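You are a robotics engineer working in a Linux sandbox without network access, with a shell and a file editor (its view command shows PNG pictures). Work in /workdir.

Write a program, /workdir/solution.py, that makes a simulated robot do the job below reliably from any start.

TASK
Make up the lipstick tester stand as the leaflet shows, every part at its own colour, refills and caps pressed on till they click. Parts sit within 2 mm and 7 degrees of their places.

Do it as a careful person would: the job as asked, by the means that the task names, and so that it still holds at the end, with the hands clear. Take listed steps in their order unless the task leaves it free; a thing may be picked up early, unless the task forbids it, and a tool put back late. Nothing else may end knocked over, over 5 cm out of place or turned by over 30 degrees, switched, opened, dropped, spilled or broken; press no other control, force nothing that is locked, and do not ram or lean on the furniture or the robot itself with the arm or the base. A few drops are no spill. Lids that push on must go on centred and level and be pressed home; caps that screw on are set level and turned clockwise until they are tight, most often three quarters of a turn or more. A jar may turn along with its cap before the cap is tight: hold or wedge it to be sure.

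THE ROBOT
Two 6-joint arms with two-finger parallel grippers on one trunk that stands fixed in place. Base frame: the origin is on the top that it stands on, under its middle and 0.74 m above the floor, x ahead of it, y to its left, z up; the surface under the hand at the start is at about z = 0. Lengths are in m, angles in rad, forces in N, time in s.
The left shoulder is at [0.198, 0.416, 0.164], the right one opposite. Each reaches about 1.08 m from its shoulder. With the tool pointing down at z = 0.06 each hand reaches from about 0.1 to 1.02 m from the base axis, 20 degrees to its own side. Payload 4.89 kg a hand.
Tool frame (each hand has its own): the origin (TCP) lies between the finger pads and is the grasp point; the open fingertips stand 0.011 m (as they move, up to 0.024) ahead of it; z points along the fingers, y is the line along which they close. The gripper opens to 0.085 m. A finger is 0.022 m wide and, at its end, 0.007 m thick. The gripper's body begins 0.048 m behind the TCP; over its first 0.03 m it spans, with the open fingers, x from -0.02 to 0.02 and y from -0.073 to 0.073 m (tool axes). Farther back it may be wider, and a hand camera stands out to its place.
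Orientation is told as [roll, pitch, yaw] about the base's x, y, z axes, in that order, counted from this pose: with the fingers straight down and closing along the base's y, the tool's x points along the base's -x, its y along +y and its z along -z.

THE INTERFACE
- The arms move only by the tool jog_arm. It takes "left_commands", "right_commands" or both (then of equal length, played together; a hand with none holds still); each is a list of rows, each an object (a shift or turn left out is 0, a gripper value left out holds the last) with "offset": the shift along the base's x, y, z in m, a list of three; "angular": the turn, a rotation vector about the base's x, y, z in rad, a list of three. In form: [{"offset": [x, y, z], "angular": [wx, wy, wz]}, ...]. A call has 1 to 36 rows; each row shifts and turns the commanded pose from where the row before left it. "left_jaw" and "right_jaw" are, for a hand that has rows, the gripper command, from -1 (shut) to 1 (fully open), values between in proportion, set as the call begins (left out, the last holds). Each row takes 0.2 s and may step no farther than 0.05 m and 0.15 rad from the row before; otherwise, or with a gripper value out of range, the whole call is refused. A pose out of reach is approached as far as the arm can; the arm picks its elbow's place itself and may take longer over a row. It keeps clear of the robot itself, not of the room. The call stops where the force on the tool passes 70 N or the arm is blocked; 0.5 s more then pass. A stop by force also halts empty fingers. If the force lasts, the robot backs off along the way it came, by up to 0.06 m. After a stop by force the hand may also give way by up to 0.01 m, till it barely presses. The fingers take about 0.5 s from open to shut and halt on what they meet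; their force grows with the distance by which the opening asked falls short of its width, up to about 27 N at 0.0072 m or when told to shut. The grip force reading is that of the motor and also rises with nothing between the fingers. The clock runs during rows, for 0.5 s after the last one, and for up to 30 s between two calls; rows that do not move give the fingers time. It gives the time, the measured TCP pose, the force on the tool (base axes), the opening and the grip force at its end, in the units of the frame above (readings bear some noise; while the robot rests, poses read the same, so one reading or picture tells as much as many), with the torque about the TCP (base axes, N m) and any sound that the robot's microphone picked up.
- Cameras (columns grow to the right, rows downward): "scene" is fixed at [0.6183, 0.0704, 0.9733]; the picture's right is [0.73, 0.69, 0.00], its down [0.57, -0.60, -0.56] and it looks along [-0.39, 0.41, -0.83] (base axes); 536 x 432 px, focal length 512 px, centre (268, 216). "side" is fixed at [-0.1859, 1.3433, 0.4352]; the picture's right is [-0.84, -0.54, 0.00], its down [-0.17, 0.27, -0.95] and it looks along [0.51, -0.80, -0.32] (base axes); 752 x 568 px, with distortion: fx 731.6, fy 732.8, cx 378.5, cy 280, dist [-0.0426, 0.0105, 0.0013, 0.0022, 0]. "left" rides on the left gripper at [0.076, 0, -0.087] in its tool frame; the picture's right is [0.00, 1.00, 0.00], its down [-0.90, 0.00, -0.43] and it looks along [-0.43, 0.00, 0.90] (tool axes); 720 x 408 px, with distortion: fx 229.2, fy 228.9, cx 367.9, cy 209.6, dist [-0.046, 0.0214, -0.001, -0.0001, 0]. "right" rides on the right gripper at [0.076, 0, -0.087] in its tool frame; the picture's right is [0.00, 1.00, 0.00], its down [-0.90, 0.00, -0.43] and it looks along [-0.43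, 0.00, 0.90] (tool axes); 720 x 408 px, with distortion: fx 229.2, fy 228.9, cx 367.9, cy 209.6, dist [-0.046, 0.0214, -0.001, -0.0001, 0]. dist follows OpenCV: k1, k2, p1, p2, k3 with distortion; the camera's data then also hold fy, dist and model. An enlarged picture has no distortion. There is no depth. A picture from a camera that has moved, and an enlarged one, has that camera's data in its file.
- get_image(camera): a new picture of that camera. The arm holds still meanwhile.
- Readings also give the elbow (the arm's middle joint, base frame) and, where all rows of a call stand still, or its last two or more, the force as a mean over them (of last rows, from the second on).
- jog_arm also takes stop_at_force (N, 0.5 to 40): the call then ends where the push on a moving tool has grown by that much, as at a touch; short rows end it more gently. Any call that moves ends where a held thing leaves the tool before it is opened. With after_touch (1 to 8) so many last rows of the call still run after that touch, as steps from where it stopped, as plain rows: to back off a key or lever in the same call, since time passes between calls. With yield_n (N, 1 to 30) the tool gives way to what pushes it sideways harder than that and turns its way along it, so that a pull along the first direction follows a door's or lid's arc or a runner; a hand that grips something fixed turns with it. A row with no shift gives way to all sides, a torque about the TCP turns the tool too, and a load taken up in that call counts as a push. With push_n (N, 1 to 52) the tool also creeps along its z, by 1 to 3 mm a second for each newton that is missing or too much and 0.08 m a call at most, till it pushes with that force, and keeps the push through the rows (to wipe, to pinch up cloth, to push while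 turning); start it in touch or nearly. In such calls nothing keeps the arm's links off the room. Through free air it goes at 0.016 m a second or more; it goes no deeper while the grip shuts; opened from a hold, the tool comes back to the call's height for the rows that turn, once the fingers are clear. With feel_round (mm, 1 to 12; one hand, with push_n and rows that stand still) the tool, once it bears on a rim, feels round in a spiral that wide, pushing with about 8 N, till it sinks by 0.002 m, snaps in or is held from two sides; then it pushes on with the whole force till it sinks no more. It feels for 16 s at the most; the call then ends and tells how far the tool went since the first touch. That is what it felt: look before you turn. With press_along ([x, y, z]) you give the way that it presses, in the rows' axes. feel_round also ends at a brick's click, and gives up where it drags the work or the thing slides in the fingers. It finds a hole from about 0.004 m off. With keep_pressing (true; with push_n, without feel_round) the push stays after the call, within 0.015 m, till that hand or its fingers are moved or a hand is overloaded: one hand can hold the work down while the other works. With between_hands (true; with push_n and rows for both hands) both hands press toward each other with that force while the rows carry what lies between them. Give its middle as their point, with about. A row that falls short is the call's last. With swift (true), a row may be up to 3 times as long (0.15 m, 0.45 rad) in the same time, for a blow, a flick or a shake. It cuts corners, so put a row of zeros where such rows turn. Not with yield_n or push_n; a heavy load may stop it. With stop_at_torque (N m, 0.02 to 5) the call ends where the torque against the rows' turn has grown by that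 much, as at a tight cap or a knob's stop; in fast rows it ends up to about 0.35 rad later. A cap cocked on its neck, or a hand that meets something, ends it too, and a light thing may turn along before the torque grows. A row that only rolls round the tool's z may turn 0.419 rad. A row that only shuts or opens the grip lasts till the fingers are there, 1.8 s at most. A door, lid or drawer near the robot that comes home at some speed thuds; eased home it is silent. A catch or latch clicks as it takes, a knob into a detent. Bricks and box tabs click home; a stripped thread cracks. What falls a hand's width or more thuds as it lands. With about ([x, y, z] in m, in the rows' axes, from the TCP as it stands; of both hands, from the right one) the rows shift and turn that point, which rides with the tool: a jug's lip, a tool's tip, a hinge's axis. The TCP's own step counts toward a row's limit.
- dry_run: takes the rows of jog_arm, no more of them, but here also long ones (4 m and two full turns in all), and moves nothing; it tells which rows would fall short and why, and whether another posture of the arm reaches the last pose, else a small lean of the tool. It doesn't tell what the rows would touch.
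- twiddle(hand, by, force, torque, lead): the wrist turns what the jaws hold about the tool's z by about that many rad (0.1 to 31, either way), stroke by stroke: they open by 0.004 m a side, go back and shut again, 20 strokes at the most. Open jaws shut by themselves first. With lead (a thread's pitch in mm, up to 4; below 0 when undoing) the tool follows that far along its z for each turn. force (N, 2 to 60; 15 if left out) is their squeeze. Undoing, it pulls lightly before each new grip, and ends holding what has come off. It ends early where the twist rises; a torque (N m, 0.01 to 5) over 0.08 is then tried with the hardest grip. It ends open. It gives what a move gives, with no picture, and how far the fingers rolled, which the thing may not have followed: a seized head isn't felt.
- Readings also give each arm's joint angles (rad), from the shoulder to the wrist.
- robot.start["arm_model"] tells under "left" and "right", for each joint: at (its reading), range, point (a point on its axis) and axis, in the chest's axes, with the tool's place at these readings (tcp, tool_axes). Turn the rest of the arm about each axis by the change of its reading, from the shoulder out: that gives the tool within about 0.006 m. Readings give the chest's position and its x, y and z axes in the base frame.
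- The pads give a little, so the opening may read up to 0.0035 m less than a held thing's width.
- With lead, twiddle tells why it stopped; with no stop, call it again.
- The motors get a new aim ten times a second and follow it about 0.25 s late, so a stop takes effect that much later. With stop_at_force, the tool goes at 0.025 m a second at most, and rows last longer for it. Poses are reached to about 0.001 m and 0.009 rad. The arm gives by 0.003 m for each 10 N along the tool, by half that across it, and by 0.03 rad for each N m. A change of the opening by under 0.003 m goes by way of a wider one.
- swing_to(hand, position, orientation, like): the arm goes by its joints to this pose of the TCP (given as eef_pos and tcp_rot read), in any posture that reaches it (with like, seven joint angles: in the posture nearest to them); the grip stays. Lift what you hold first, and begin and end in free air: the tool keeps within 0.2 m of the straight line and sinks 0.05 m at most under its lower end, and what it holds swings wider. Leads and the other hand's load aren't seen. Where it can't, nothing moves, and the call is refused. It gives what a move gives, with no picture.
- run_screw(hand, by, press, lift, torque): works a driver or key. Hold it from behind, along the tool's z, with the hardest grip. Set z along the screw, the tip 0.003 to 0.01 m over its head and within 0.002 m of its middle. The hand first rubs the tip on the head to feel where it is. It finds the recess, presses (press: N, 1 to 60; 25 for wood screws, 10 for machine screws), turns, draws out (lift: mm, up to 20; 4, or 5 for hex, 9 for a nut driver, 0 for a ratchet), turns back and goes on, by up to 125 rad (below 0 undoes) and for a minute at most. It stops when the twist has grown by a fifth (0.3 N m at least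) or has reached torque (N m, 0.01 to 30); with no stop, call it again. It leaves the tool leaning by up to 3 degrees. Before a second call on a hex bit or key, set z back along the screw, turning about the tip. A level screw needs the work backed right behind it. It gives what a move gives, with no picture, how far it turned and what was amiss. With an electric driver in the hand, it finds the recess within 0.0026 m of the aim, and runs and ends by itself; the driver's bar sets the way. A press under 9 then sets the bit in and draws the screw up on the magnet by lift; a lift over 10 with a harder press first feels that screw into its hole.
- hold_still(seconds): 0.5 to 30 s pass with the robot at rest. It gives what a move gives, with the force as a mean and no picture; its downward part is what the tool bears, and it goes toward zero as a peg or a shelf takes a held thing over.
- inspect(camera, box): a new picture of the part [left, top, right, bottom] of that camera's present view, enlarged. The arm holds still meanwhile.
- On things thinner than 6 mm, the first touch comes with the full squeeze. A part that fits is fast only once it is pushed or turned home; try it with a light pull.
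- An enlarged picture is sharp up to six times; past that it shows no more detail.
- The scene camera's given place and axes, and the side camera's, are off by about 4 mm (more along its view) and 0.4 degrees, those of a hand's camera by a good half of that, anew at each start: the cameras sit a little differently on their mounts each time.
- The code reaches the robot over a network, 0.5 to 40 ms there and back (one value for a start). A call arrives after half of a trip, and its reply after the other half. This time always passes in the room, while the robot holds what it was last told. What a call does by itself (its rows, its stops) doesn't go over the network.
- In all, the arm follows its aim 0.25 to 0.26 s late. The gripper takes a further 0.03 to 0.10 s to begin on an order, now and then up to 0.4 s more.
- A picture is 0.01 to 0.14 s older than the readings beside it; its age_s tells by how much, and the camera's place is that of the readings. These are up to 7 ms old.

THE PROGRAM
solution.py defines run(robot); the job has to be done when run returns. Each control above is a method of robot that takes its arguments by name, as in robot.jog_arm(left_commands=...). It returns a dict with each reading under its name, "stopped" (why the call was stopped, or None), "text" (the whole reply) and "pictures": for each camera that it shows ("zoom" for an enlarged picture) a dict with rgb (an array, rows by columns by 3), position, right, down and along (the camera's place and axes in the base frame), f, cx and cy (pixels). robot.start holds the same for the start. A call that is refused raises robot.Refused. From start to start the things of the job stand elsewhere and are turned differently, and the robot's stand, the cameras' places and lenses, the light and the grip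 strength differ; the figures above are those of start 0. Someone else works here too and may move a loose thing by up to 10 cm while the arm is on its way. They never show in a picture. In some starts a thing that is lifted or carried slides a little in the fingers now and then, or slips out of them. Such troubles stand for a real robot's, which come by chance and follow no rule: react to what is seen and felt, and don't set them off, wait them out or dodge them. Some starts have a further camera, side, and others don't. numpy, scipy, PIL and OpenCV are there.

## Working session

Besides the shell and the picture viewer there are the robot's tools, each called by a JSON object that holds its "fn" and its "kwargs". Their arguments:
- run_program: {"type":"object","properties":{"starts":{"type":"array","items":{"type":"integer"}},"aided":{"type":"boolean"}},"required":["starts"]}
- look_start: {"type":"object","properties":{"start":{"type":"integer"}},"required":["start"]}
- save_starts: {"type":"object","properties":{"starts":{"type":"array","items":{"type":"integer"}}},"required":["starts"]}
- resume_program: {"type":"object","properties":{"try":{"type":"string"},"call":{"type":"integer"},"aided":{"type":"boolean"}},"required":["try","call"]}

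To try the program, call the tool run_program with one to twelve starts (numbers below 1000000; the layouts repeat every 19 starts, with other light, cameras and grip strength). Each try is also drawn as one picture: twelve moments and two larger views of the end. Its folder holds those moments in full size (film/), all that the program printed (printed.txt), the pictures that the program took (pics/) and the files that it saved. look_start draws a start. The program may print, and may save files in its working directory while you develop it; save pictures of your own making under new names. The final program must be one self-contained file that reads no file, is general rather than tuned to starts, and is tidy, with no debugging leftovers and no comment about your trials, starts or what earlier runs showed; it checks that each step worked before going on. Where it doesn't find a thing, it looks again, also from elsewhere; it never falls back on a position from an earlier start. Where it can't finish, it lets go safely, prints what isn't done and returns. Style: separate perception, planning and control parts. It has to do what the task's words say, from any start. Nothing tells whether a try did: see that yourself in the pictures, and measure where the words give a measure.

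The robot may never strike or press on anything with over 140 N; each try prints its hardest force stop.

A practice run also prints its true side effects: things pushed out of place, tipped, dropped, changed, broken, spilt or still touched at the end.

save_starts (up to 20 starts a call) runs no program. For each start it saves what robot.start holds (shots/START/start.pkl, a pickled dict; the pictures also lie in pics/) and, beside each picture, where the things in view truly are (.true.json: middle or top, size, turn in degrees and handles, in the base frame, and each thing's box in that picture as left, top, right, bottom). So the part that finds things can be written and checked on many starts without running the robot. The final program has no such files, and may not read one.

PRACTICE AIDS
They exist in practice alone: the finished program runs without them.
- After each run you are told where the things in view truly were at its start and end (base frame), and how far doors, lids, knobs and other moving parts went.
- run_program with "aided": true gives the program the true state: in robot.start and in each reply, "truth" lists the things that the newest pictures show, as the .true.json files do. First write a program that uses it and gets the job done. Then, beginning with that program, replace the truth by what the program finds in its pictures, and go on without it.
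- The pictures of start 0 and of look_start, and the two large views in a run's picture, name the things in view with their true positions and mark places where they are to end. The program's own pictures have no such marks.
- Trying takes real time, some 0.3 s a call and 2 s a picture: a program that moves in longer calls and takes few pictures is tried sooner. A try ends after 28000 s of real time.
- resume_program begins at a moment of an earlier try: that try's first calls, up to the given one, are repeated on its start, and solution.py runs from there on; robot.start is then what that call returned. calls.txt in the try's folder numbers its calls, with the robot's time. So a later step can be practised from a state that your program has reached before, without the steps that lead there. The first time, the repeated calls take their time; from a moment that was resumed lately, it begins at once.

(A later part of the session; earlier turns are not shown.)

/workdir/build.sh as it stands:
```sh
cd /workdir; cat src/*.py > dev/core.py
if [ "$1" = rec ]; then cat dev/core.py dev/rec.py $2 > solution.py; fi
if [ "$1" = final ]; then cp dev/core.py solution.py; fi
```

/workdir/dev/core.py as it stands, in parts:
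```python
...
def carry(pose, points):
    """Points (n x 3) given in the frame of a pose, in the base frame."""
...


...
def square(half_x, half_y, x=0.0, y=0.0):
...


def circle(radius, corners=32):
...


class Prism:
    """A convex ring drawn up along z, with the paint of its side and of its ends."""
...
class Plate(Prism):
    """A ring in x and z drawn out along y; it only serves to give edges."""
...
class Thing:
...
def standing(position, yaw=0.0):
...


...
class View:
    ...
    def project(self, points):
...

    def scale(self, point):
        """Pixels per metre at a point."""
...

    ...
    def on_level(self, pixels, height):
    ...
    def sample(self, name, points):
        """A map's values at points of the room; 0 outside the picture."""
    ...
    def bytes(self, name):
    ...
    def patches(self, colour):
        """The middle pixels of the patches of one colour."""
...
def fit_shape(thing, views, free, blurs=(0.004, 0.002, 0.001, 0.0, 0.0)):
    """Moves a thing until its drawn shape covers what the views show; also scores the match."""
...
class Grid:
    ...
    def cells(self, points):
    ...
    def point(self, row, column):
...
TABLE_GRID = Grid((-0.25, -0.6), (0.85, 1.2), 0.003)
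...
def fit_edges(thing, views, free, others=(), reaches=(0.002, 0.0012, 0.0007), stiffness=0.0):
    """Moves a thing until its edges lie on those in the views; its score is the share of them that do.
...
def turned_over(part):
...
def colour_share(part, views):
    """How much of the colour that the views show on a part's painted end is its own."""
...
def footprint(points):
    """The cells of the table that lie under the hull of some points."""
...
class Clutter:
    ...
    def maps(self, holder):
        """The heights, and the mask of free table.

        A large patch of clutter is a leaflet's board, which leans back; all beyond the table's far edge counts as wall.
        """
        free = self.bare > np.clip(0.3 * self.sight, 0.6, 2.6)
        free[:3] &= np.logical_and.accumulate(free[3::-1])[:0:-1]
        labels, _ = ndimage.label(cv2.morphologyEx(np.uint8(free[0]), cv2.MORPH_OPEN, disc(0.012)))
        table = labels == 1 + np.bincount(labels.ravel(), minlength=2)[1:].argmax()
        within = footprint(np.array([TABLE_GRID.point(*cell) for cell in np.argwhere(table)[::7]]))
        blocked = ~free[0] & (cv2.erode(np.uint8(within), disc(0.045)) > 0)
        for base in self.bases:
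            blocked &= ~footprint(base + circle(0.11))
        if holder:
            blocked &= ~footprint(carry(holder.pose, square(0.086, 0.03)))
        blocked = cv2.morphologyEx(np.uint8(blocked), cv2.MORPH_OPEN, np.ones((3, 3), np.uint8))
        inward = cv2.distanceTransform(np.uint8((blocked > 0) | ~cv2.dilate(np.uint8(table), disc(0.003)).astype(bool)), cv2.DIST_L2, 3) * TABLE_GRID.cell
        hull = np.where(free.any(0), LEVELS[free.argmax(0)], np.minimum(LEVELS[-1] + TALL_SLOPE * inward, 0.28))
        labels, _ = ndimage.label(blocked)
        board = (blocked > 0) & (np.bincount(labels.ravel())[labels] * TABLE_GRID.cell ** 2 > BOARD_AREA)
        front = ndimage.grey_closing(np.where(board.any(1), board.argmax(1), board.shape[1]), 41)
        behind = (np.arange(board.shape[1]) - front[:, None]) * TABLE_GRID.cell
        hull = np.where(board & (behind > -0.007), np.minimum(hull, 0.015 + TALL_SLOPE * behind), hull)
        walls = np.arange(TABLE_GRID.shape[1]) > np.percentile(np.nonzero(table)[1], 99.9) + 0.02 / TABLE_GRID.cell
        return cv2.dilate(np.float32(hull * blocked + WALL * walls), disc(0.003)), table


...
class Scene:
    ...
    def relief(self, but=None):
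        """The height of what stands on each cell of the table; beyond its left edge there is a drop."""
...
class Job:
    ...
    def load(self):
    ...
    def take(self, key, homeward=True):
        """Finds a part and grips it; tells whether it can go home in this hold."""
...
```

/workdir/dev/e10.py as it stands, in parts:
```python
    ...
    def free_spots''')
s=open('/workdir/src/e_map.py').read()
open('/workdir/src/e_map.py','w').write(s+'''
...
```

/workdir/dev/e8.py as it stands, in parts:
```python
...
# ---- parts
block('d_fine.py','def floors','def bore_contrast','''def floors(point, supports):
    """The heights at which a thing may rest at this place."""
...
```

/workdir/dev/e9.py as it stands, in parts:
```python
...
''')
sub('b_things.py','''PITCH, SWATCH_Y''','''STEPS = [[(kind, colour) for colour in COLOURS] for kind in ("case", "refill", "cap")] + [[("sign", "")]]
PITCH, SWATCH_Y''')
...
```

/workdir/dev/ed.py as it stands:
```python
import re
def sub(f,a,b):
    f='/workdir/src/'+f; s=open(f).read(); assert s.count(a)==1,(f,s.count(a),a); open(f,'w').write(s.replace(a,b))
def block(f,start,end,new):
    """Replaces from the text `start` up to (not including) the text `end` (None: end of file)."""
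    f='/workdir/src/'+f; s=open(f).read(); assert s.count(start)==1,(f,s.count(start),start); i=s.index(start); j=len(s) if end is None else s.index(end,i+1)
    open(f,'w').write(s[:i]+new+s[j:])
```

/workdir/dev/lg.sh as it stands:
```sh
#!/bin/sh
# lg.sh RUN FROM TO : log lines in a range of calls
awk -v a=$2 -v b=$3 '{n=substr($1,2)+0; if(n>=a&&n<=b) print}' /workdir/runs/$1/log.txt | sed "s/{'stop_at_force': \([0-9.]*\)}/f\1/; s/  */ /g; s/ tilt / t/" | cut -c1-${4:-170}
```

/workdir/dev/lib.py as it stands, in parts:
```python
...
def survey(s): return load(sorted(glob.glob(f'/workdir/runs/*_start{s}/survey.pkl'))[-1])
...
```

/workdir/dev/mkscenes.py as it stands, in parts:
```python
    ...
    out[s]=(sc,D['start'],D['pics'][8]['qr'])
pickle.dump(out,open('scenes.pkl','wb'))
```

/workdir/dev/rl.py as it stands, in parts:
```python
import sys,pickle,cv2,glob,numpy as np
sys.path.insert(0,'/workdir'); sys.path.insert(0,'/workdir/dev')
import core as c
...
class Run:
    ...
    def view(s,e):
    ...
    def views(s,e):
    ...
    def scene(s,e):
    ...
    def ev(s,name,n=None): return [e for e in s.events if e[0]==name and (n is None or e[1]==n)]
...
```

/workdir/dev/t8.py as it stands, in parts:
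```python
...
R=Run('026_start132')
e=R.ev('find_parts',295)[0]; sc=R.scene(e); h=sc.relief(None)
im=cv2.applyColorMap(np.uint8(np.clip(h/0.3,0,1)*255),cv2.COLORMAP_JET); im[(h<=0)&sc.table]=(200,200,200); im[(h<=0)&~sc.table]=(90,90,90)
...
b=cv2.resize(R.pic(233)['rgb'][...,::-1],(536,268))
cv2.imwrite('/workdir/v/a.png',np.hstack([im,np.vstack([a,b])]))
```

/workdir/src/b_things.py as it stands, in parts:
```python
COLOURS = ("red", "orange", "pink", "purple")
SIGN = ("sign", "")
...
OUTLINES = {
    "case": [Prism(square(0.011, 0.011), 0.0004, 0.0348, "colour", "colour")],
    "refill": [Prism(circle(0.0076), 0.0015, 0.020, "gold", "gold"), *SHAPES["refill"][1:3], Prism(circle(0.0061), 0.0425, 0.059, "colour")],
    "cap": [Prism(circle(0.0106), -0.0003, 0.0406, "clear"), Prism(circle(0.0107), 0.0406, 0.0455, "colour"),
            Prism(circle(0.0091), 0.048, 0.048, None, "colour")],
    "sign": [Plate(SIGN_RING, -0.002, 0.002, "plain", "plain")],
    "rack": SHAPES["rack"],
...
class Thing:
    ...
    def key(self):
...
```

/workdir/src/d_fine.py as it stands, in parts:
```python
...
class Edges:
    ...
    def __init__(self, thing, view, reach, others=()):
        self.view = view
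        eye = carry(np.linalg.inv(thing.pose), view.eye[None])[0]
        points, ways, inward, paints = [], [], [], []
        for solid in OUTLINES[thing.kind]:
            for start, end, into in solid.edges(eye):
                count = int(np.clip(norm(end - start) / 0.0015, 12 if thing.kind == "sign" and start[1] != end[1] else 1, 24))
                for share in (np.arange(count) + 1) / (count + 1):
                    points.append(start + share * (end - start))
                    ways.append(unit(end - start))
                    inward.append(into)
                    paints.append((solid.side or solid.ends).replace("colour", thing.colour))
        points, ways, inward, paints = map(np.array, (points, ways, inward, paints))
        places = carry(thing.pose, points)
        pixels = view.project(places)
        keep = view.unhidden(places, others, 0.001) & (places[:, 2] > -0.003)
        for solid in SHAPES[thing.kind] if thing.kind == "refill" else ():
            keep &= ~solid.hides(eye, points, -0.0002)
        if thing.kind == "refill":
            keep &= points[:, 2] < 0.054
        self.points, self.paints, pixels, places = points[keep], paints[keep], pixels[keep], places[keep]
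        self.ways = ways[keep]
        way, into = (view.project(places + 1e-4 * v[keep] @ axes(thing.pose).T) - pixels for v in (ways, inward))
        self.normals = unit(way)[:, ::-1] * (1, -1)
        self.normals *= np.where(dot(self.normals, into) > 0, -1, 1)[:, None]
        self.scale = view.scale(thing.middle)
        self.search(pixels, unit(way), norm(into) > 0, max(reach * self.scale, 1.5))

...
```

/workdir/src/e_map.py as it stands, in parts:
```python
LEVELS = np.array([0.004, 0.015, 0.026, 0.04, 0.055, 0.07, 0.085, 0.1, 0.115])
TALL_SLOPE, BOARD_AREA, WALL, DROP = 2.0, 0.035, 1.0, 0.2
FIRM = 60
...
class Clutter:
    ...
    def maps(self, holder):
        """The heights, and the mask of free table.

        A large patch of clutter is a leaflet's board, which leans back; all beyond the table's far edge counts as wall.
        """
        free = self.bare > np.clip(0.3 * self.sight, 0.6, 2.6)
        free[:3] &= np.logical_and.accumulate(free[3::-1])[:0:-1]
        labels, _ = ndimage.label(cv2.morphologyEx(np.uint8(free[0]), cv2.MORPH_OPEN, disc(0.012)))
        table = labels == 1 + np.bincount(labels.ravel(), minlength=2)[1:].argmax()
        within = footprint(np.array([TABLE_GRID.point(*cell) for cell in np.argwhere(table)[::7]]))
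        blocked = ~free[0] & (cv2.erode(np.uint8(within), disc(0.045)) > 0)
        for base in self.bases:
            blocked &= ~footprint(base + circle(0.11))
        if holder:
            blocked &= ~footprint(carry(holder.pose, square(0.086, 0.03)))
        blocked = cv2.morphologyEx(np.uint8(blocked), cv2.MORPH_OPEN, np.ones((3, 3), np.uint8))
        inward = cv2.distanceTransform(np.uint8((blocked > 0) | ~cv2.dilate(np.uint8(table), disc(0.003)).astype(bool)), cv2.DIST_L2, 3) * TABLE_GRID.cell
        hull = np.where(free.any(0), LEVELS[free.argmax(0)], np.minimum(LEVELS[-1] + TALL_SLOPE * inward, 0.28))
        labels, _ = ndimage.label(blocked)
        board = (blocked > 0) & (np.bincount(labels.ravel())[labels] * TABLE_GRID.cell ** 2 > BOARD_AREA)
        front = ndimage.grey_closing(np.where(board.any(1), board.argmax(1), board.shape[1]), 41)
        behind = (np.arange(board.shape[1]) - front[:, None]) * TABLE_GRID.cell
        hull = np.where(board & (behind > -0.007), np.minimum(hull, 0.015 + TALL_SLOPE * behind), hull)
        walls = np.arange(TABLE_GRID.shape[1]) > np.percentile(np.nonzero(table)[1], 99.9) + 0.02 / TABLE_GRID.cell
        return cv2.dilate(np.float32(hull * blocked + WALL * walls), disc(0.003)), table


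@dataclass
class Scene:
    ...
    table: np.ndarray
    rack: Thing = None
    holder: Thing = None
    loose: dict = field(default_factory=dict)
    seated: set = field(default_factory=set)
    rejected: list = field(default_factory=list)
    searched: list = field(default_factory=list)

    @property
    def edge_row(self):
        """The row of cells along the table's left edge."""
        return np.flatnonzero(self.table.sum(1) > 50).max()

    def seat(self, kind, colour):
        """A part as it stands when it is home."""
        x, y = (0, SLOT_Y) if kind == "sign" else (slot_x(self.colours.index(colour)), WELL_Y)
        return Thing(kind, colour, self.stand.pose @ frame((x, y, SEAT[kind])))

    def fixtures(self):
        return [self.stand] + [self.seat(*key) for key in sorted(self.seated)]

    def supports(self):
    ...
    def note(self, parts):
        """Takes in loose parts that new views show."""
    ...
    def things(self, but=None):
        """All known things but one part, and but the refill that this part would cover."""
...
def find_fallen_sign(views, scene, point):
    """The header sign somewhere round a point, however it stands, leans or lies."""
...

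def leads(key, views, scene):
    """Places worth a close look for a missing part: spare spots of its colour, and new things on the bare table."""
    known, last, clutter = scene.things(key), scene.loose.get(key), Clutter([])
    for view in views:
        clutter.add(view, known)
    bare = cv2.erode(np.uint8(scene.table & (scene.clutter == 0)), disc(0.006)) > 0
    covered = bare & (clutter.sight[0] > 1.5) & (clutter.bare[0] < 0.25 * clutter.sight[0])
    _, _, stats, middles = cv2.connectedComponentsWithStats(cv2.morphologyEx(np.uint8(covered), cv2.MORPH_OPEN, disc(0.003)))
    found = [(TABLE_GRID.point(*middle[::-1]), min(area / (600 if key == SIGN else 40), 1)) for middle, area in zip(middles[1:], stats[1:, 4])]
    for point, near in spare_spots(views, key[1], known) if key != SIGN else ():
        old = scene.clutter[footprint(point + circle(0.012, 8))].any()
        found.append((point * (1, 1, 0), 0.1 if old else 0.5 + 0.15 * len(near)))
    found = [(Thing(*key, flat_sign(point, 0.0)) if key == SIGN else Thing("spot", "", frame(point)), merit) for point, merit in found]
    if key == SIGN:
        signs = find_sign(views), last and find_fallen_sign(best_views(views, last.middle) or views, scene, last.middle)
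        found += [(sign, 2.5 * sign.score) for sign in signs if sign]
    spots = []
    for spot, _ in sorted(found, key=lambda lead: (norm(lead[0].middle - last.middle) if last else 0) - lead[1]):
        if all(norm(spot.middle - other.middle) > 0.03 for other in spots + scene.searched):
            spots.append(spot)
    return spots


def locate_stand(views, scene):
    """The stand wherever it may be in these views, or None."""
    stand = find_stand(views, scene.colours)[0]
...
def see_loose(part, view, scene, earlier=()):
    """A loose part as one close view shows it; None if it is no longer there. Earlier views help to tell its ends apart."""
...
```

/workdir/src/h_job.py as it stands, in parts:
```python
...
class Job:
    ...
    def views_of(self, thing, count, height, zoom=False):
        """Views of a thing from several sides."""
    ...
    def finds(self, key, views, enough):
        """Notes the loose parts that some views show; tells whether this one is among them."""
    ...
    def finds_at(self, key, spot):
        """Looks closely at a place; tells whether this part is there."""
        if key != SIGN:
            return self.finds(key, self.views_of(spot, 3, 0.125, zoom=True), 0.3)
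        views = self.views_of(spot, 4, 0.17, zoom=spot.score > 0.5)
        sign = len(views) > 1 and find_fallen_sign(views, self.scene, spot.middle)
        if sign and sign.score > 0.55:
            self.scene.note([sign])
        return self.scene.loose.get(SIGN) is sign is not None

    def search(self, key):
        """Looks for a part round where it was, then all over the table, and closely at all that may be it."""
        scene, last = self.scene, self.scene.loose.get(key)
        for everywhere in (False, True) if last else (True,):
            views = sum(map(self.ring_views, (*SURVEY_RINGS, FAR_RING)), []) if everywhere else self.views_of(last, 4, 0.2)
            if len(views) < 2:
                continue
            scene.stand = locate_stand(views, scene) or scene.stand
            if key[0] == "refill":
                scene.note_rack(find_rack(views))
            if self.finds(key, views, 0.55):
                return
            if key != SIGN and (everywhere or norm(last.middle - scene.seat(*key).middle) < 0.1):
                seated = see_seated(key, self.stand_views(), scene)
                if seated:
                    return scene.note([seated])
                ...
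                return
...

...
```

```bash
cd /workdir && grep -n "passed its limit\|blocked" runs/026_start132/log.txt | cut -c1-170; grep -c . runs/026_start132/log.txt; tail -5 runs/026_start132/log.txt | cut -c1-200; grep -l "passed its limit" runs/*/log.txt; python3 - <<'E'
import sys; sys.path.insert(0,'dev')
from ed import *
sub('e_map.py','''        within = footprint(np.array([TABLE_GRID.point(*cell) for cell in np.argwhere(table)[::7]]))
        blocked =''','''        seen = np.array([TABLE_GRID.point(*cell) for cell in np.argwhere(table)[::7]])
        within = footprint(np.concatenate([seen, seen + X, seen - Y]))
        blocked =''')
sub('e_map.py','''        A large patch of clutter is a leaflet's board, which leans back; all beyond the table's far edge counts as wall.
''','''        What is not seen bare, ahead or to the right, counts as clutter too. A large patch of it is a leaflet's board,
        which leans back; all beyond the table's far edge counts as wall.
''')
E
sh build.sh; cp dev/scenes.pkl dev/scenes_old.pkl; cd dev; OMP_NUM_THREADS=1 python3 mkscenes.py > /dev/null; cat > t9.py <<'E'
from lib import *
import core as c
S=pickle.load(open('scenes.pkl','rb')); ims=[]
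for s in map(int,sys.argv[1:]):
    sc=S[s][0]; H=sc.relief(None); T=survey(s)['truth']
    im=cv2.applyColorMap(np.uint8(np.clip(H/0.3,0,1)*255),cv2.COLORMAP_JET); im[H<=0]=(0,0,0); im[(H<=0)&sc.table]=(110,110,110)
    for n,t in T.items():
        if t['size'][2]>0.1 and 'sign' not in n:
            P=c.carry(c.standing(t['centre'],np.radians(t['yaw'])),c.square(t['size'][0]/2,t['size'][1]/2)); cv2.polylines(im,[np.int32(c.TABLE_GRID.cells(P))],True,(255,255,255),2)
    im=cv2.resize(im[::-1][50:,40:],None,fx=0.55,fy=0.55,interpolation=cv2.INTER_AREA); cv2.putText(im,str(s),(4,16),0,0.6,(255,255,255),2); ims.append(im)
while len(ims)%7: ims.append(0*ims[0])
cv2.imwrite('/workdir/v/a.png',np.vstack([np.hstack(ims[i:i+7]) for i in range(0,len(ims),7)]))
E
python3 t9.py $(seq 0 18)
```

```text
177:#296 535s   jog {} (632.3 -85.4 173.4) F (-3.9 -1.4 3.1) w0.0  STOP 32 the force on the tool passed its limit at 93 N (the readings are from after the stop) 
195:#365 714s   jog {} (631.2 -68.5 171.6) F (-4.3 -0.4 5.0) w3.7  STOP 28 the force on the tool passed its limit at 110 N (the readings are from after the stop) 
270:#493 978s   jog {} (640.3 -84.6 186.2) F (-3.3 -1.3 4.6) w32.0  STOP 36 the force on the tool passed its limit at 89 N (the readings are from after the stop) 
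333:#672 1412s   jog {} (626.2 -118.9 177.9) F (-3.1 0.9 2.7) w40.5  STOP 28 the force on the tool passed its limit at 70 N (the readings are from after the stop) 
335
#671 1404s   see_seated 3 None
#671 1404s   leads (0.603 0.269) (0.589 -0.080) (0.610 0.020) (0.081 0.870) (0.545 0.582) (0.537 0.430) | true [([0.411, 0.936, 0.024], 180)]
#672 1412s   jog {} (626.2 -118.9 177.9) F (-3.1 0.9 2.7) w40.5  STOP 28 the force on the tool passed its limit at 70 N (the readings are from after the stop) 
#672 1412s TROUBLE the arm did not get where it was sent
#672 1412s end cpu 109 rss 274
runs/011_start11/log.txt
runs/011_start2/log.txt
runs/011_start9/log.txt
runs/021_start11/log.txt
runs/026_start132/log.txt
```

View /workdir/v/a.png

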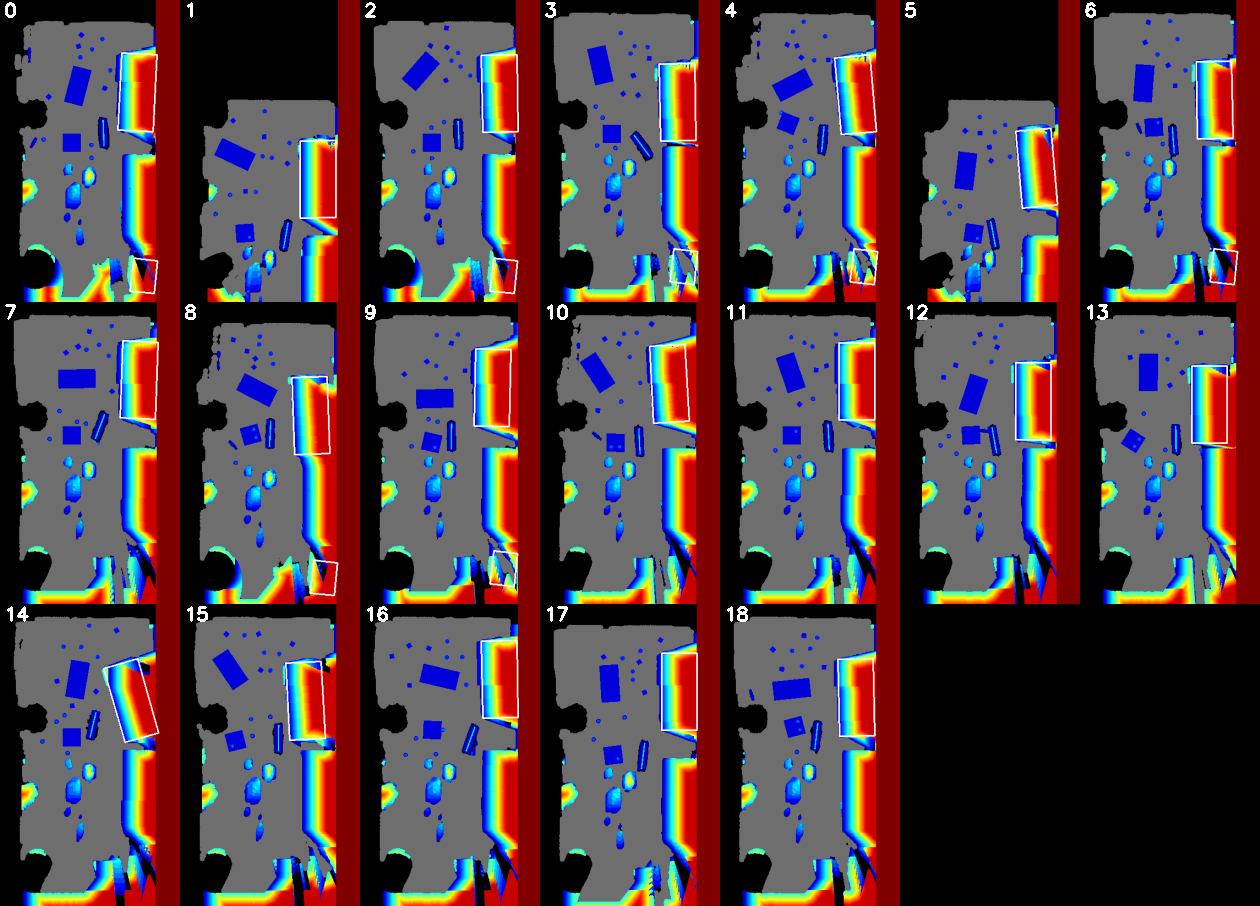

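```bash
cd /workdir && python3 - <<'E'
import sys; sys.path.insert(0,'dev')
from ed import *
block('e_map.py','''        front = ndimage.grey_closing(''','''        walls = ''','''        front = ndimage.grey_closing(np.where(board.any(1), board.argmax(1), board.shape[1]), 41)
        behind = (np.arange(board.shape[1]) - front[:, None]) * TABLE_GRID.cell
        hull = np.where(board & (behind > -0.007), np.minimum(hull, 0.015 + TALL_SLOPE * behind), hull) * blocked
        for rows in range(-9, 10):
            aslant = np.roll(behind, rows, 0)
            hull = np.maximum(hull, np.minimum(TALL_SLOPE * aslant, TALLEST) * (aslant > 4 * abs(rows) * TABLE_GRID.cell))
''')
sub('e_map.py','np.float32(hull * blocked + WALL * walls)','np.float32(hull + WALL * walls)')
sub('e_map.py','TALL_SLOPE * inward, 0.28)','TALL_SLOPE * inward, TALLEST)')
sub('e_map.py','TALL_SLOPE, BOARD_AREA, WALL, DROP = 2.0, 0.035, 1.0, 0.2','TALLEST, TALL_SLOPE, BOARD_AREA, WALL, DROP = 0.28, 2.0, 0.035, 1.0, 0.2')
sub('e_map.py','''        old = scene.clutter[footprint(point + circle(0.012, 8))].any()
        found.append((point * (1, 1, 0), 0.1 if old else 0.5 + 0.15 * len(near)))
''','''        old = scene.clutter[footprint(point + circle(0.012, 8))]
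        if scene.table[footprint(point + circle(0.03, 8))].any() and old.min(initial=1) < 0.03:
            found.append((point * (1, 1, 0), 0.1 if old.any() else 0.5 + 0.15 * len(near)))
''')
E
sh build.sh; cd dev; OMP_NUM_THREADS=1 python3 mkscenes.py > /dev/null; python3 t9.py $(seq 0 18); cat pl1.py
```

```text
from lib import *
from core import *
import time,resource
S=pickle.load(open('scenes.pkl','rb'))
def pole(arm,P):
    q=arm.joints(P); q=q[np.isfinite(q).all(1)]
    return min(segment_distance(np.linspace(u,v,12),np.array([-.225,.665,-.5]),np.array([-.225,.665,1.])).min()-r for u,v,r in arm.capsules(q)[4:7])
for s in map(int,sys.argv[1:]):
    sc,start,_=S[s]; arm,rarm=Arm('left',start),Arm('right',start); others=TRUNK+rarm.capsules(np.array([0.5,0,1.05,2.62,np.pi/2,0.6]))
    cur=pointing_down(np.array([.36,.42,.24]),0.); t0=time.time(); o=[]; worst=0; G=1
    while (k:=next_part(sc,arm.base,Counter())):
          kind=k[0]
          for rep in range(4):
            p=sc.loose[k]; P=Planner(arm,others,sc,k); q=arm.joints(cur); t1=time.time(); c,b=P.transfer(p,q,8*rep); w=WIDTH[kind]; worst=max(worst,time.time()-t1)
            if b is None: o.append(f'{p.name}:NONE r={norm((p.middle-arm.base)[:2]):.3f}'); break
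            pose,H,direct=b; hold=H.pose; lean=H.lean
            r1=Planner(arm,others,sc).route(cur,backed(pose,HOVER),H.opening)
            load=load_points(p,pose)
            if direct: c2,g=P.fitting(p,hold,q); top=shifted(g@hold,(SAFE_HEIGHT-SEAT[kind])*Z)
            else: c2,g=P.setting_down(p,hold,q); top=shifted(g@hold,.04*Z)
            r2=P.route(shifted(pose,rise(p)*Z),top,w,load); cur=top
            G=min(G,pole(arm,np.concatenate((r1 or [])+(r2 or [])+[(g@hold)[None],pose[None]])))
            if c>5 or r1 is None or r2 is None or rep or kind=='sign': o.append('%s c%.1f/%.1f l%.0f d%.1f%s%s%s'%(p.name,c,c2,lean,H.doubt,'' if direct else ' STAND' if g[2,2]>.5 else ' LAY',' R1' if r1 is None else '',' R2' if r2 is None else ''))
            if direct: break
            sc.loose[k]=replace(p,pose=g)
          sc.loose.pop(k); sc.seated.add(k)
    P=Planner(arm,others,sc); vs=P.viewpoints(replace(sc.stand,kind="display"),.03,arm.joints(cur),3,.19); ok=sum(P.route(cur,v,.03) is not None for v in vs)
    print(s,'%.0f/%.0fs'%(time.time()-t0,worst),'v%d'%ok,'pole %.3f %.3f'%(G,pole(arm,np.array(vs))) if s in(1,5) else '','; '.join(o),flush=True)
print(resource.getrusage(0).ru_maxrss//1024,'MB')
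```

View /workdir/v/a.png

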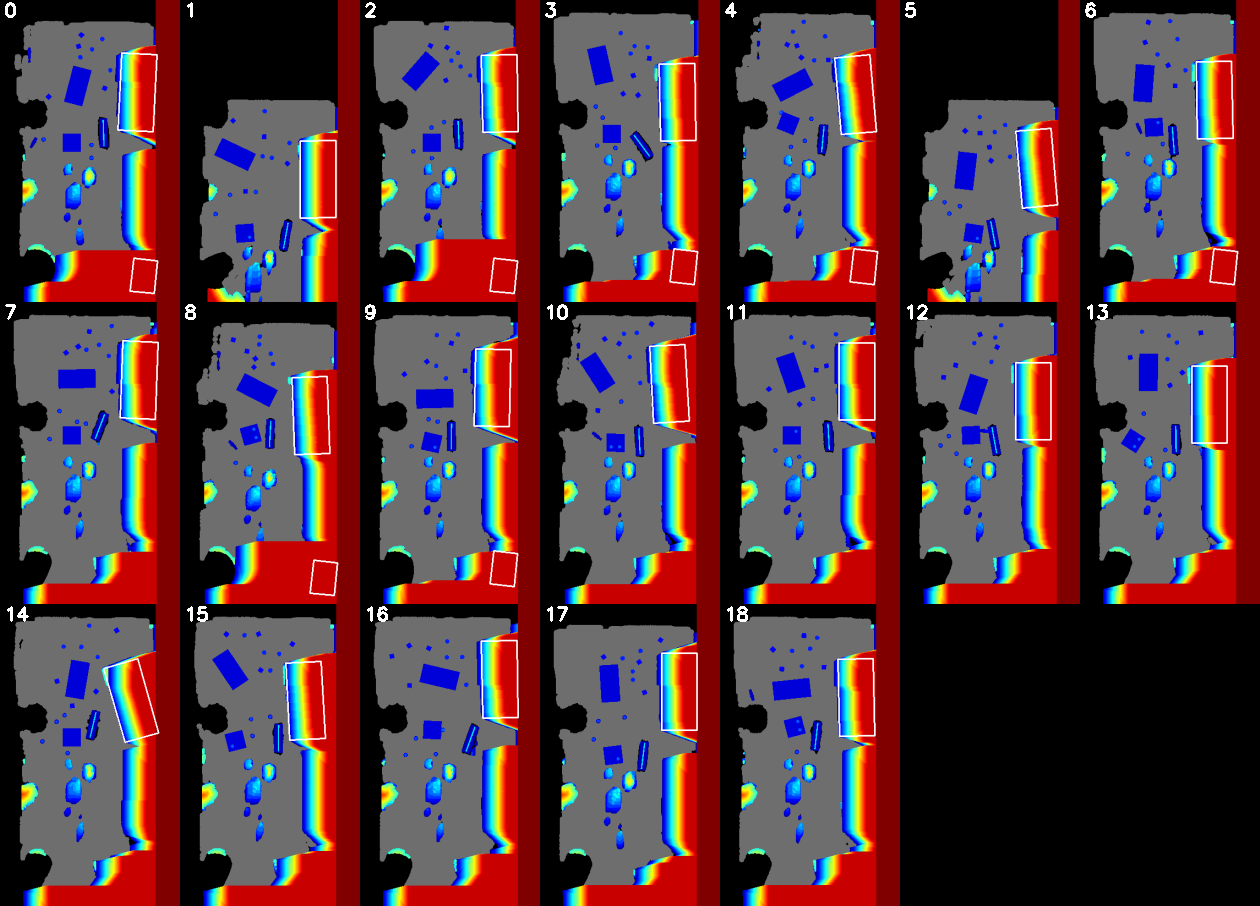

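```bash
cd /workdir && python3 - <<'E'
import sys; sys.path.insert(0,'dev')
from ed import *
sub('e_map.py','np.roll(behind, rows, 0)','behind.take(np.arange(len(behind)) + rows, 0, mode="clip")')
E
sh build.sh; cd dev; export OMP_NUM_THREADS=1; python3 mkscenes.py > /dev/null; (python3 pl1.py 0 1 2 3 4 5 6 7 8 > o1.txt &  python3 pl1.py 9 10 11 12 13 14 15 16 17 18 > o2.txt; wait); cat o1.txt o2.txt | cut -c1-260
```

```text
0 6/1s v3  orange refill c30.4/17.5 l-76 d2.8 LAY; orange refill c4.3/2.6 l60 d0.3; sign c1.0/0.4 l-10 d0.0
1 7/1s v3 pole 0.060 0.052 orange case c15.3/1.6 l50 d3.6; sign c1.6/1.3 l-10 d0.0
2 5/1s v3  sign c1.1/0.4 l-10 d0.0
3 5/0s v3  sign c1.1/0.4 l-10 d0.0
4 6/1s v3  pink case c5.1/2.2 l50 d0.7; sign c1.0/0.4 l-10 d0.0
5 5/0s v3 pole 0.099 0.162 sign c0.9/0.4 l-10 d0.0
6 7/1s v3  orange refill c17.3/1.5 l68 d4.0 STAND; orange refill c0.7/0.5 l0 d0.0; sign c1.5/0.8 l-10 d0.0
7 5/0s v3  sign c1.0/0.4 l-10 d0.0
8 7/1s v3  orange refill c14.3/2.0 l68 d2.2 STAND; orange refill c1.2/1.0 l10 d0.0; sign c0.9/0.4 l-10 d0.0
150 MB
9 6/1s v3  sign c0.9/0.4 l-10 d0.0
10 6/1s v3  orange refill c8.9/4.5 l75 d1.0; sign c1.1/0.4 l-10 d0.0
11 5/0s v3  sign c1.1/0.4 l-10 d0.0
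12 7/1s v3  purple refill c13.2/1.7 l68 d2.2 STAND; purple refill c0.7/0.4 l10 d0.0; sign c1.0/0.7 l-10 d0.0
13 5/0s v3  purple case c6.9/1.0 l50 d3.6; sign c1.1/0.4 l-10 d0.0
14 5/1s v3  sign c0.9/0.4 l-10 d0.0
15 6/0s v3  sign c1.2/0.4 l-10 d0.0
16 5/0s v3  sign c0.9/0.4 l-10 d0.0
17 6/1s v3  sign c1.1/0.4 l-10 d0.0
18 6/1s v3  orange refill c6.1/2.9 l60 d1.0; sign c1.0/0.4 l-10 d0.0
150 MB
```

```bash
cd /workdir && cat > dev/t10.py <<'E'
import sys,os; sys.path.insert(0,'/workdir/dev')
from rl import *
R=Run('026_start132'); T=np.array([0.411,0.936,0.024]); tiles=[]
for n in (231,237):
  e=R.ev('find_parts',n)[0]; vs=R.views(e)
  for v in vs:
    p=v.project(T[None])[0]; s=v.scale(T); k=200/(0.07*s)
    M=np.array([[k,0,100-k*p[0]],[0,k,100-k*p[1]]])
    a=cv2.warpAffine(v.rgb,M,(200,200),flags=cv2.INTER_CUBIC)
    b=cv2.warpAffine(np.dstack([v.bytes('any'),v.bytes('table')//3,v.bytes('grey')]),M,(200,200))
    tiles.append(np.vstack([a,b]))
  cap=c.turned_over(c.Thing('cap','orange',c.standing(T*(1,1,0))))
  r=c.fit_shape(cap,vs,'xy'); f=c.fit_edges(cap,vs,'xy',reaches=(0.003,0.002))
  print(n,'shape %.2f edges %.2f'%(r.score,f.score),(f.middle-T).round(4),c.colour_share(f,vs),[len(v.patches('orange')) for v in vs])
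cv2.imwrite('/workdir/v/a.png',np.hstack(tiles)[...,::-1])
E
OMP_NUM_THREADS=1 python3 dev/t10.py; grep -h "tilt 180/180\|/180" runs/*/log.txt | grep cap | cut -c1-120 | head
```

```text
231 shape 0.03 edges 0.31 [0.0007 0.0002 0.    ] 0.0 [2, 1, 0, 1]
237 shape 0.31 edges 0.43 [ 0.0002 -0.      0.    ] 0.0 [0, 1, 0]
#233 435s   find_parts pink cap 0.73 err (0.3 -0.6 0.0) tilt 0/0; red cap 0.67 err (-0.2 0.6 0.0) tilt 0/0; red case 0.2
#288 543s   find_parts orange refill 0.70 err (-0.2 -0.6 -0.6) tilt 97/97; pink cap 0.69 err (-0.8 -0.2 0.0) tilt 0/0; r
#300 578s   find_parts orange refill 0.70 err (-0.2 -0.6 -0.6) tilt 97/97; pink cap 0.69 err (-0.8 -0.2 0.0) tilt 0/0; r
#445 867s   find_parts orange cap 0.30 err (-177.3 -360.4 26.0) tilt 0/180
#501 1003s   find_parts orange cap 0.28 err (-175.2 -373.3 26.0) tilt 0/180
#507 1023s   find_parts orange cap 0.37 err (-186.8 -351.9 46.0) tilt 68/180
#605 1257s   find_parts orange cap 0.28 err (-177.5 -375.1 26.0) tilt 0/180
```

View /workdir/v/a.png

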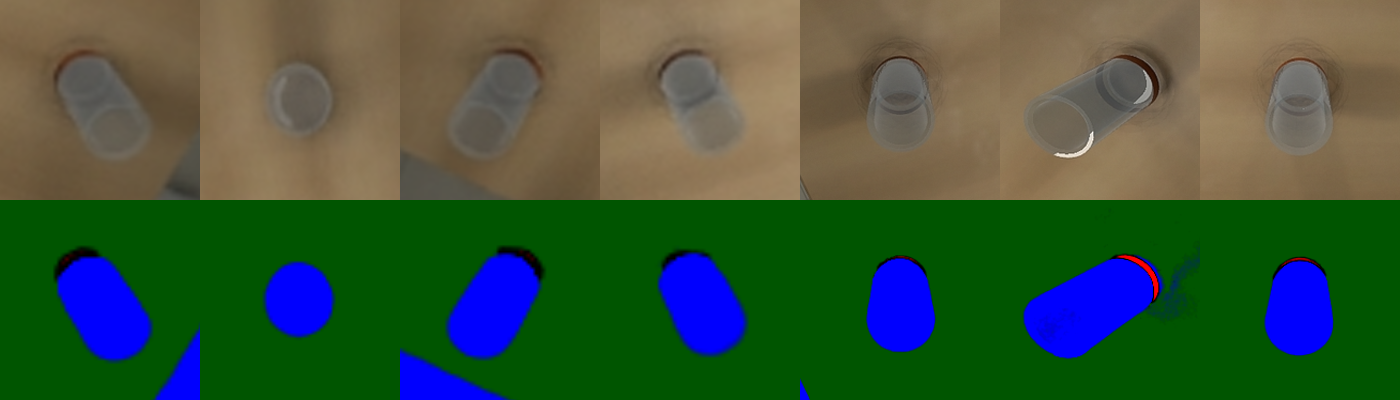

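```bash
cd /workdir && python3 - <<'E'
import sys; sys.path.insert(0,'dev')
from ed import *
sub('b_things.py','''    "sign": [Plate(''','''    "upturned cap": [Prism(circle(0.0106), -0.0003, 0.0406, "plain", "plain")],
    "sign": [Plate(''')
sub('b_things.py','''    @property
    def corners(self):''','''    @property
    def outlines(self):
        return OUTLINES["upturned cap" if self.kind == "cap" and self.tilt > 2.8 else self.kind]

    @property
    def corners(self):''')
sub('d_fine.py','for solid in OUTLINES[thing.kind]:','for solid in thing.outlines:')
sub('e_map.py','''def leads(key, views, scene):''','''def find_upturned_cap(colour, views, scene, point):
    """A cap near a point that stands on its top, and so shows a grey body and but a thin ring of its colour; or None."""
    others = scene.things(("cap", colour))
    starts = (turned_over(Thing("cap", colour, standing(point * (1, 1, 0) + off))) for off in [0 * X, *circle(0.007, 6)])
    cap = max((fit_edges(start, views, "xy", others, (0.004, 0.002, 0.001)) for start in starts), key=lambda fit: fit.score)
    grey = np.mean([view.sample("grey", carry(cap.pose, circle(0.005, 6) + depth * Z)) for view in views for depth in (0, 0.02)])
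    ring = {name: sum(view.sample(name, carry(cap.pose, circle(0.0104) + 0.043 * Z)).sum() for view in views) for name in COLOURS}
    return cap if cap.score > 0.5 and grey > 0.8 and ring[colour] + 2 > 0.3 * max(ring.values()) else None


def leads(key, views, scene):''')
block('h_job.py','''        if key != SIGN:
            return self.finds(key, self.views_of(spot, 3''','''    def search(''','''        if key == SIGN:
            views = self.views_of(spot, 4, 0.17, zoom=spot.score > 0.5)
            part = len(views) > 1 and find_fallen_sign(views, self.scene, spot.middle)
        else:
            views = self.views_of(spot, 3, 0.125, zoom=True)
            part = len(views) > 1 and key[0] == "cap" and find_upturned_cap(key[1], views, self.scene, spot.middle)
        if part and part.score > 0.55:
            self.scene.note([part])
            return True
        return key != SIGN and self.finds(key, views, 0.3)

''')
E
sh build.sh; cat > dev/t10.py <<'E'
import sys,os,time; sys.path.insert(0,'/workdir/dev')
from rl import *
R=Run('026_start132'); T=np.array([0.411,0.936,0.024]); tiles=[]
for n in (231,237):
  e=R.ev('find_parts',n)[0]; vs=R.views(e); sc=R.scene(e)
  for off in (0,0.006,0.012):
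   for col in ('orange','red','purple'):
    t0=time.time(); f=c.find_upturned_cap(col,vs,sc,T+off*c.X); print(n,off,col,f and ('%.2f'%f.score,(f.middle-T).round(4)),'%.1fs'%(time.time()-t0))
  f=c.find_upturned_cap('orange',vs,sc,T)
  print('loose',[(lambda s:s and round(s.score,2))(c.see_loose(f,v,sc)) for v in vs])
# false alarms on all close searches
for d in sorted(glob.glob('/workdir/runs/02[3-6]_*')):
    R=Run(os.path.basename(d))
    for e in R.ev('find_parts'):
        if len(e[6])==3 and e[1]>60 and R.calls[e[1]-1][0]=='inspect':
            vs=R.views(e); sc=R.scene(e)
            pts=[p.middle for p in e[3]] or [vs[0].on_level(vs[0].size[None]/2,0.02)[0]]
            for p in pts:
                f=c.find_upturned_cap('orange',vs,sc,p)
                if f: print('ALARM',R.name,e[1],f.score,f.middle)
E
OMP_NUM_THREADS=1 python3 dev/t10.py
```

```text
231 0 orange ('0.83', array([0.0007, 0.0001, 0.    ])) 1.0s
231 0 red ('0.83', array([0.0007, 0.0001, 0.    ])) 0.8s
231 0 purple ('0.83', array([0.0007, 0.0001, 0.    ])) 0.8s
231 0.006 orange ('0.84', array([0.0006, 0.0001, 0.    ])) 0.8s
231 0.006 red ('0.84', array([0.0006, 0.0001, 0.    ])) 0.8s
231 0.006 purple ('0.84', array([0.0006, 0.0001, 0.    ])) 0.7s
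231 0.012 orange None 0.7s
231 0.012 red None 0.8s
231 0.012 purple None 0.7s
loose [0.85, 0.83, 0.86, 0.73]
237 0 orange ('0.88', array([ 0.0002, -0.0001,  0.    ])) 0.7s
237 0 red None 0.6s
237 0 purple None 0.6s
237 0.006 orange ('0.88', array([ 0.0002, -0.0001,  0.    ])) 0.6s
237 0.006 red None 0.6s
237 0.006 purple None 0.6s
237 0.012 orange None 0.6s
237 0.012 red None 0.6s
237 0.012 purple None 0.6s
loose [0.89, 0.93, 0.81]
ALARM 026_start132 237 0.8798178099631251 [0.4112 0.9359 0.024 ]
ALARM 026_start132 589 0.5013040396991715 [0.4142 0.9376 0.024 ]
```

```bash
cd /workdir && sh dev/lg.sh 026_start134 326 420 200 | grep -v "jog f4" | head -70; tail -12 runs/026_start134/log.txt | cut -c1-200
```

```text
#327 551s see_stand same
#327 551s see_seated 1 purple cap s0.81 d(0.0 -0.1 -0.4) a(0.0 0.0 0.0) err (-0.6 0.2 -0.4) t0/0
#327 551s bring_home [('sign', '')]
#327 551s transfer c1.6 lean -10 doubt 0.0 direct True
#330 557s see_loose sign s0.97 d(-0.7 -3.0 0.0) a(0.0 0.0 0.4) err (0.2 0.7 -0.0) t0/0
#335 563s see_gripped sign s0.95 d(-0.2 -0.7 0.4) a(0.0 0.0 0.0) err (0.2 0.1 0.4) t0/0
#336 566s line_up 
#337 570s jog {} (367.1 -69.0 310.8) F (0.8 0.7 -0.3) w0.0 thud STOP 22 the held thing left the tool 
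#337 570s TROUBLE the part is not in the fingers
#337 570s bring_home [('sign', '')]
#337 570s search [('sign', '')]
#345 585s locate_stand None
#345 585s find_parts 
#345 585s find_sign 
#345 585s find_fallen_sign 4 views sign 0.84 err (-0.5 0.6 0.0) t90/90 at (0.281 -0.060 0.002) up 99
#345 585s leads (0.288 -0.110) (0.648 0.314) (0.201 -0.369) (0.177 -0.397) (0.112 -0.554) | true [([0.281, -0.061, 0.002], 90)]
#353 604s find_fallen_sign 4 views sign 0.81 err (-0.0 0.4 0.0) t90/90 at (0.281 -0.061 0.002) up 99
#353 604s transfer cinf
#353 604s TROUBLE there is no way to take the part
#353 604s slide_sign 
#356 621s jog f3 (283.2 -59.8 19.3) F (-0.5 -0.1 0.8) w85.3 STOP 10 touch 
#357 633s jog {'push_n': 14, 'press_along': [0, 0, -1], 'stop_at_force': 25} (424.3 150.7 18.6) F (1.3 -4.1 14.6) w86.3 
#358 646s jog {'push_n': 14, 'press_along': [0, 0, -1], 'stop_at_force': 25} (531.8 422.6 18.6) F (-1.4 -1.6 14.4) w86.3 
#359 648s bring_home [('sign', '')]
#359 648s search [('sign', '')]
#363 662s locate_stand None
#363 662s find_parts 
#363 662s find_sign 
#363 662s find_fallen_sign 2 views sign 0.90 err (-0.4 0.2 0.0) t90/90 at (0.529 0.418 0.002) up 133
#363 662s leads (0.563 0.382) (0.370 0.491) (0.459 0.489) | true [([0.529, 0.418, 0.002], 90)]
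#367 673s find_fallen_sign 2 views sign 0.75 err (-0.2 0.2 0.0) t90/90 at (0.529 0.418 0.002) up 133
#367 673s transfer cinf
#367 673s TROUBLE there is no way to take the part
#367 673s slide_sign 
#368 679s TROUBLE there is no free way
#368 679s bring_home [('sign', '')]
#368 679s search [('sign', '')]
#372 688s locate_stand None
#372 688s find_parts 
#372 688s find_sign 
#372 688s find_fallen_sign 2 views sign 0.83 err (-0.2 0.2 0.0) t90/90 at (0.529 0.418 0.002) up 133
#372 688s leads (0.563 0.382) (0.459 0.489) (0.378 0.491) (0.525 -0.202) (0.472 -0.336) | true [([0.529, 0.418, 0.002], 90)]
#376 699s find_fallen_sign 2 views sign 0.65 err (-0.2 0.2 0.0) t90/90 at (0.529 0.418 0.002) up 133
#376 699s transfer cinf
#376 699s TROUBLE there is no way to take the part
#376 699s slide_sign 
#377 705s TROUBLE there is no free way
#377 705s bring_home [('sign', '')]
#377 705s search [('sign', '')]
#381 713s locate_stand stand s0.57 d(0.3 1.5 -0.0) a(0.0 0.0 0.7) err (-0.2 1.2 0.0) t0/0
#381 713s find_parts 
#381 713s find_sign 
#381 713s find_fallen_sign 2 views sign 0.83 err (-0.5 0.2 0.0) t90/90 at (0.528 0.418 0.002) up 133
#381 713s leads (0.563 0.382) (0.377 0.490) (0.525 -0.201) (0.246 -0.012) (0.472 -0.334) | true [([0.529, 0.418, 0.002], 90)]
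#385 724s find_fallen_sign 2 views sign 0.73 err (-0.2 0.1 -0.0) t90/90 at (0.529 0.418 0.002) up 133
#385 724s transfer cinf
#385 724s TROUBLE there is no way to take the part
#385 724s slide_sign 
#386 730s TROUBLE there is no free way
#386 730s bring_home [('sign', '')]
#386 730s search [('sign', '')]
#390 739s locate_stand None
#390 739s find_parts 
#390 739s find_sign 
#390 739s find_fallen_sign 2 views sign 0.85 err (-0.2 0.1 0.0) t90/90 at (0.529 0.418 0.002) up 133
#390 739s leads (0.563 0.382) (0.377 0.491) (0.459 0.489) (0.525 -0.201) (0.471 -0.334) | true [([0.529, 0.418, 0.002], 90)]
#394 750s find_fallen_sign 2 views sign 0.74 err (-0.1 0.1 -0.0) t90/90 at (0.529 0.418 0.002) up 133
#394 750s transfer cinf
#394 750s TROUBLE there is no way to take the part
#394 750s slide_sign 
#395 756s search [('sign', '')]
#399 764s   locate_stand stand s0.55 d(0.2 0.6 0.0) a(0.0 0.0 -0.4) err (-0.0 1.9 0.0) tilt 0/0
#399 764s   find_parts 
#399 764s   find_sign 
#399 764s   find_fallen_sign 2 views sign 0.85 err (-0.3 0.4 0.0) tilt 90/90 at (0.529 0.418 0.002) up 133
#399 764s   leads (0.563 0.382) (0.374 0.491) (0.524 -0.201) (0.472 -0.333) | true [([0.529, 0.418, 0.002], 90)]
#403 776s   find_fallen_sign 2 views sign 0.64 err (-0.1 0.2 0.0) tilt 90/90 at (0.529 0.418 0.002) up 133
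#403 776s   transfer cinf
#403 776s TROUBLE there is no way to take the part
#403 776s slide_sign 
#404 782s TROUBLE there is no free way
#404 782s end cpu 111 rss 250
```

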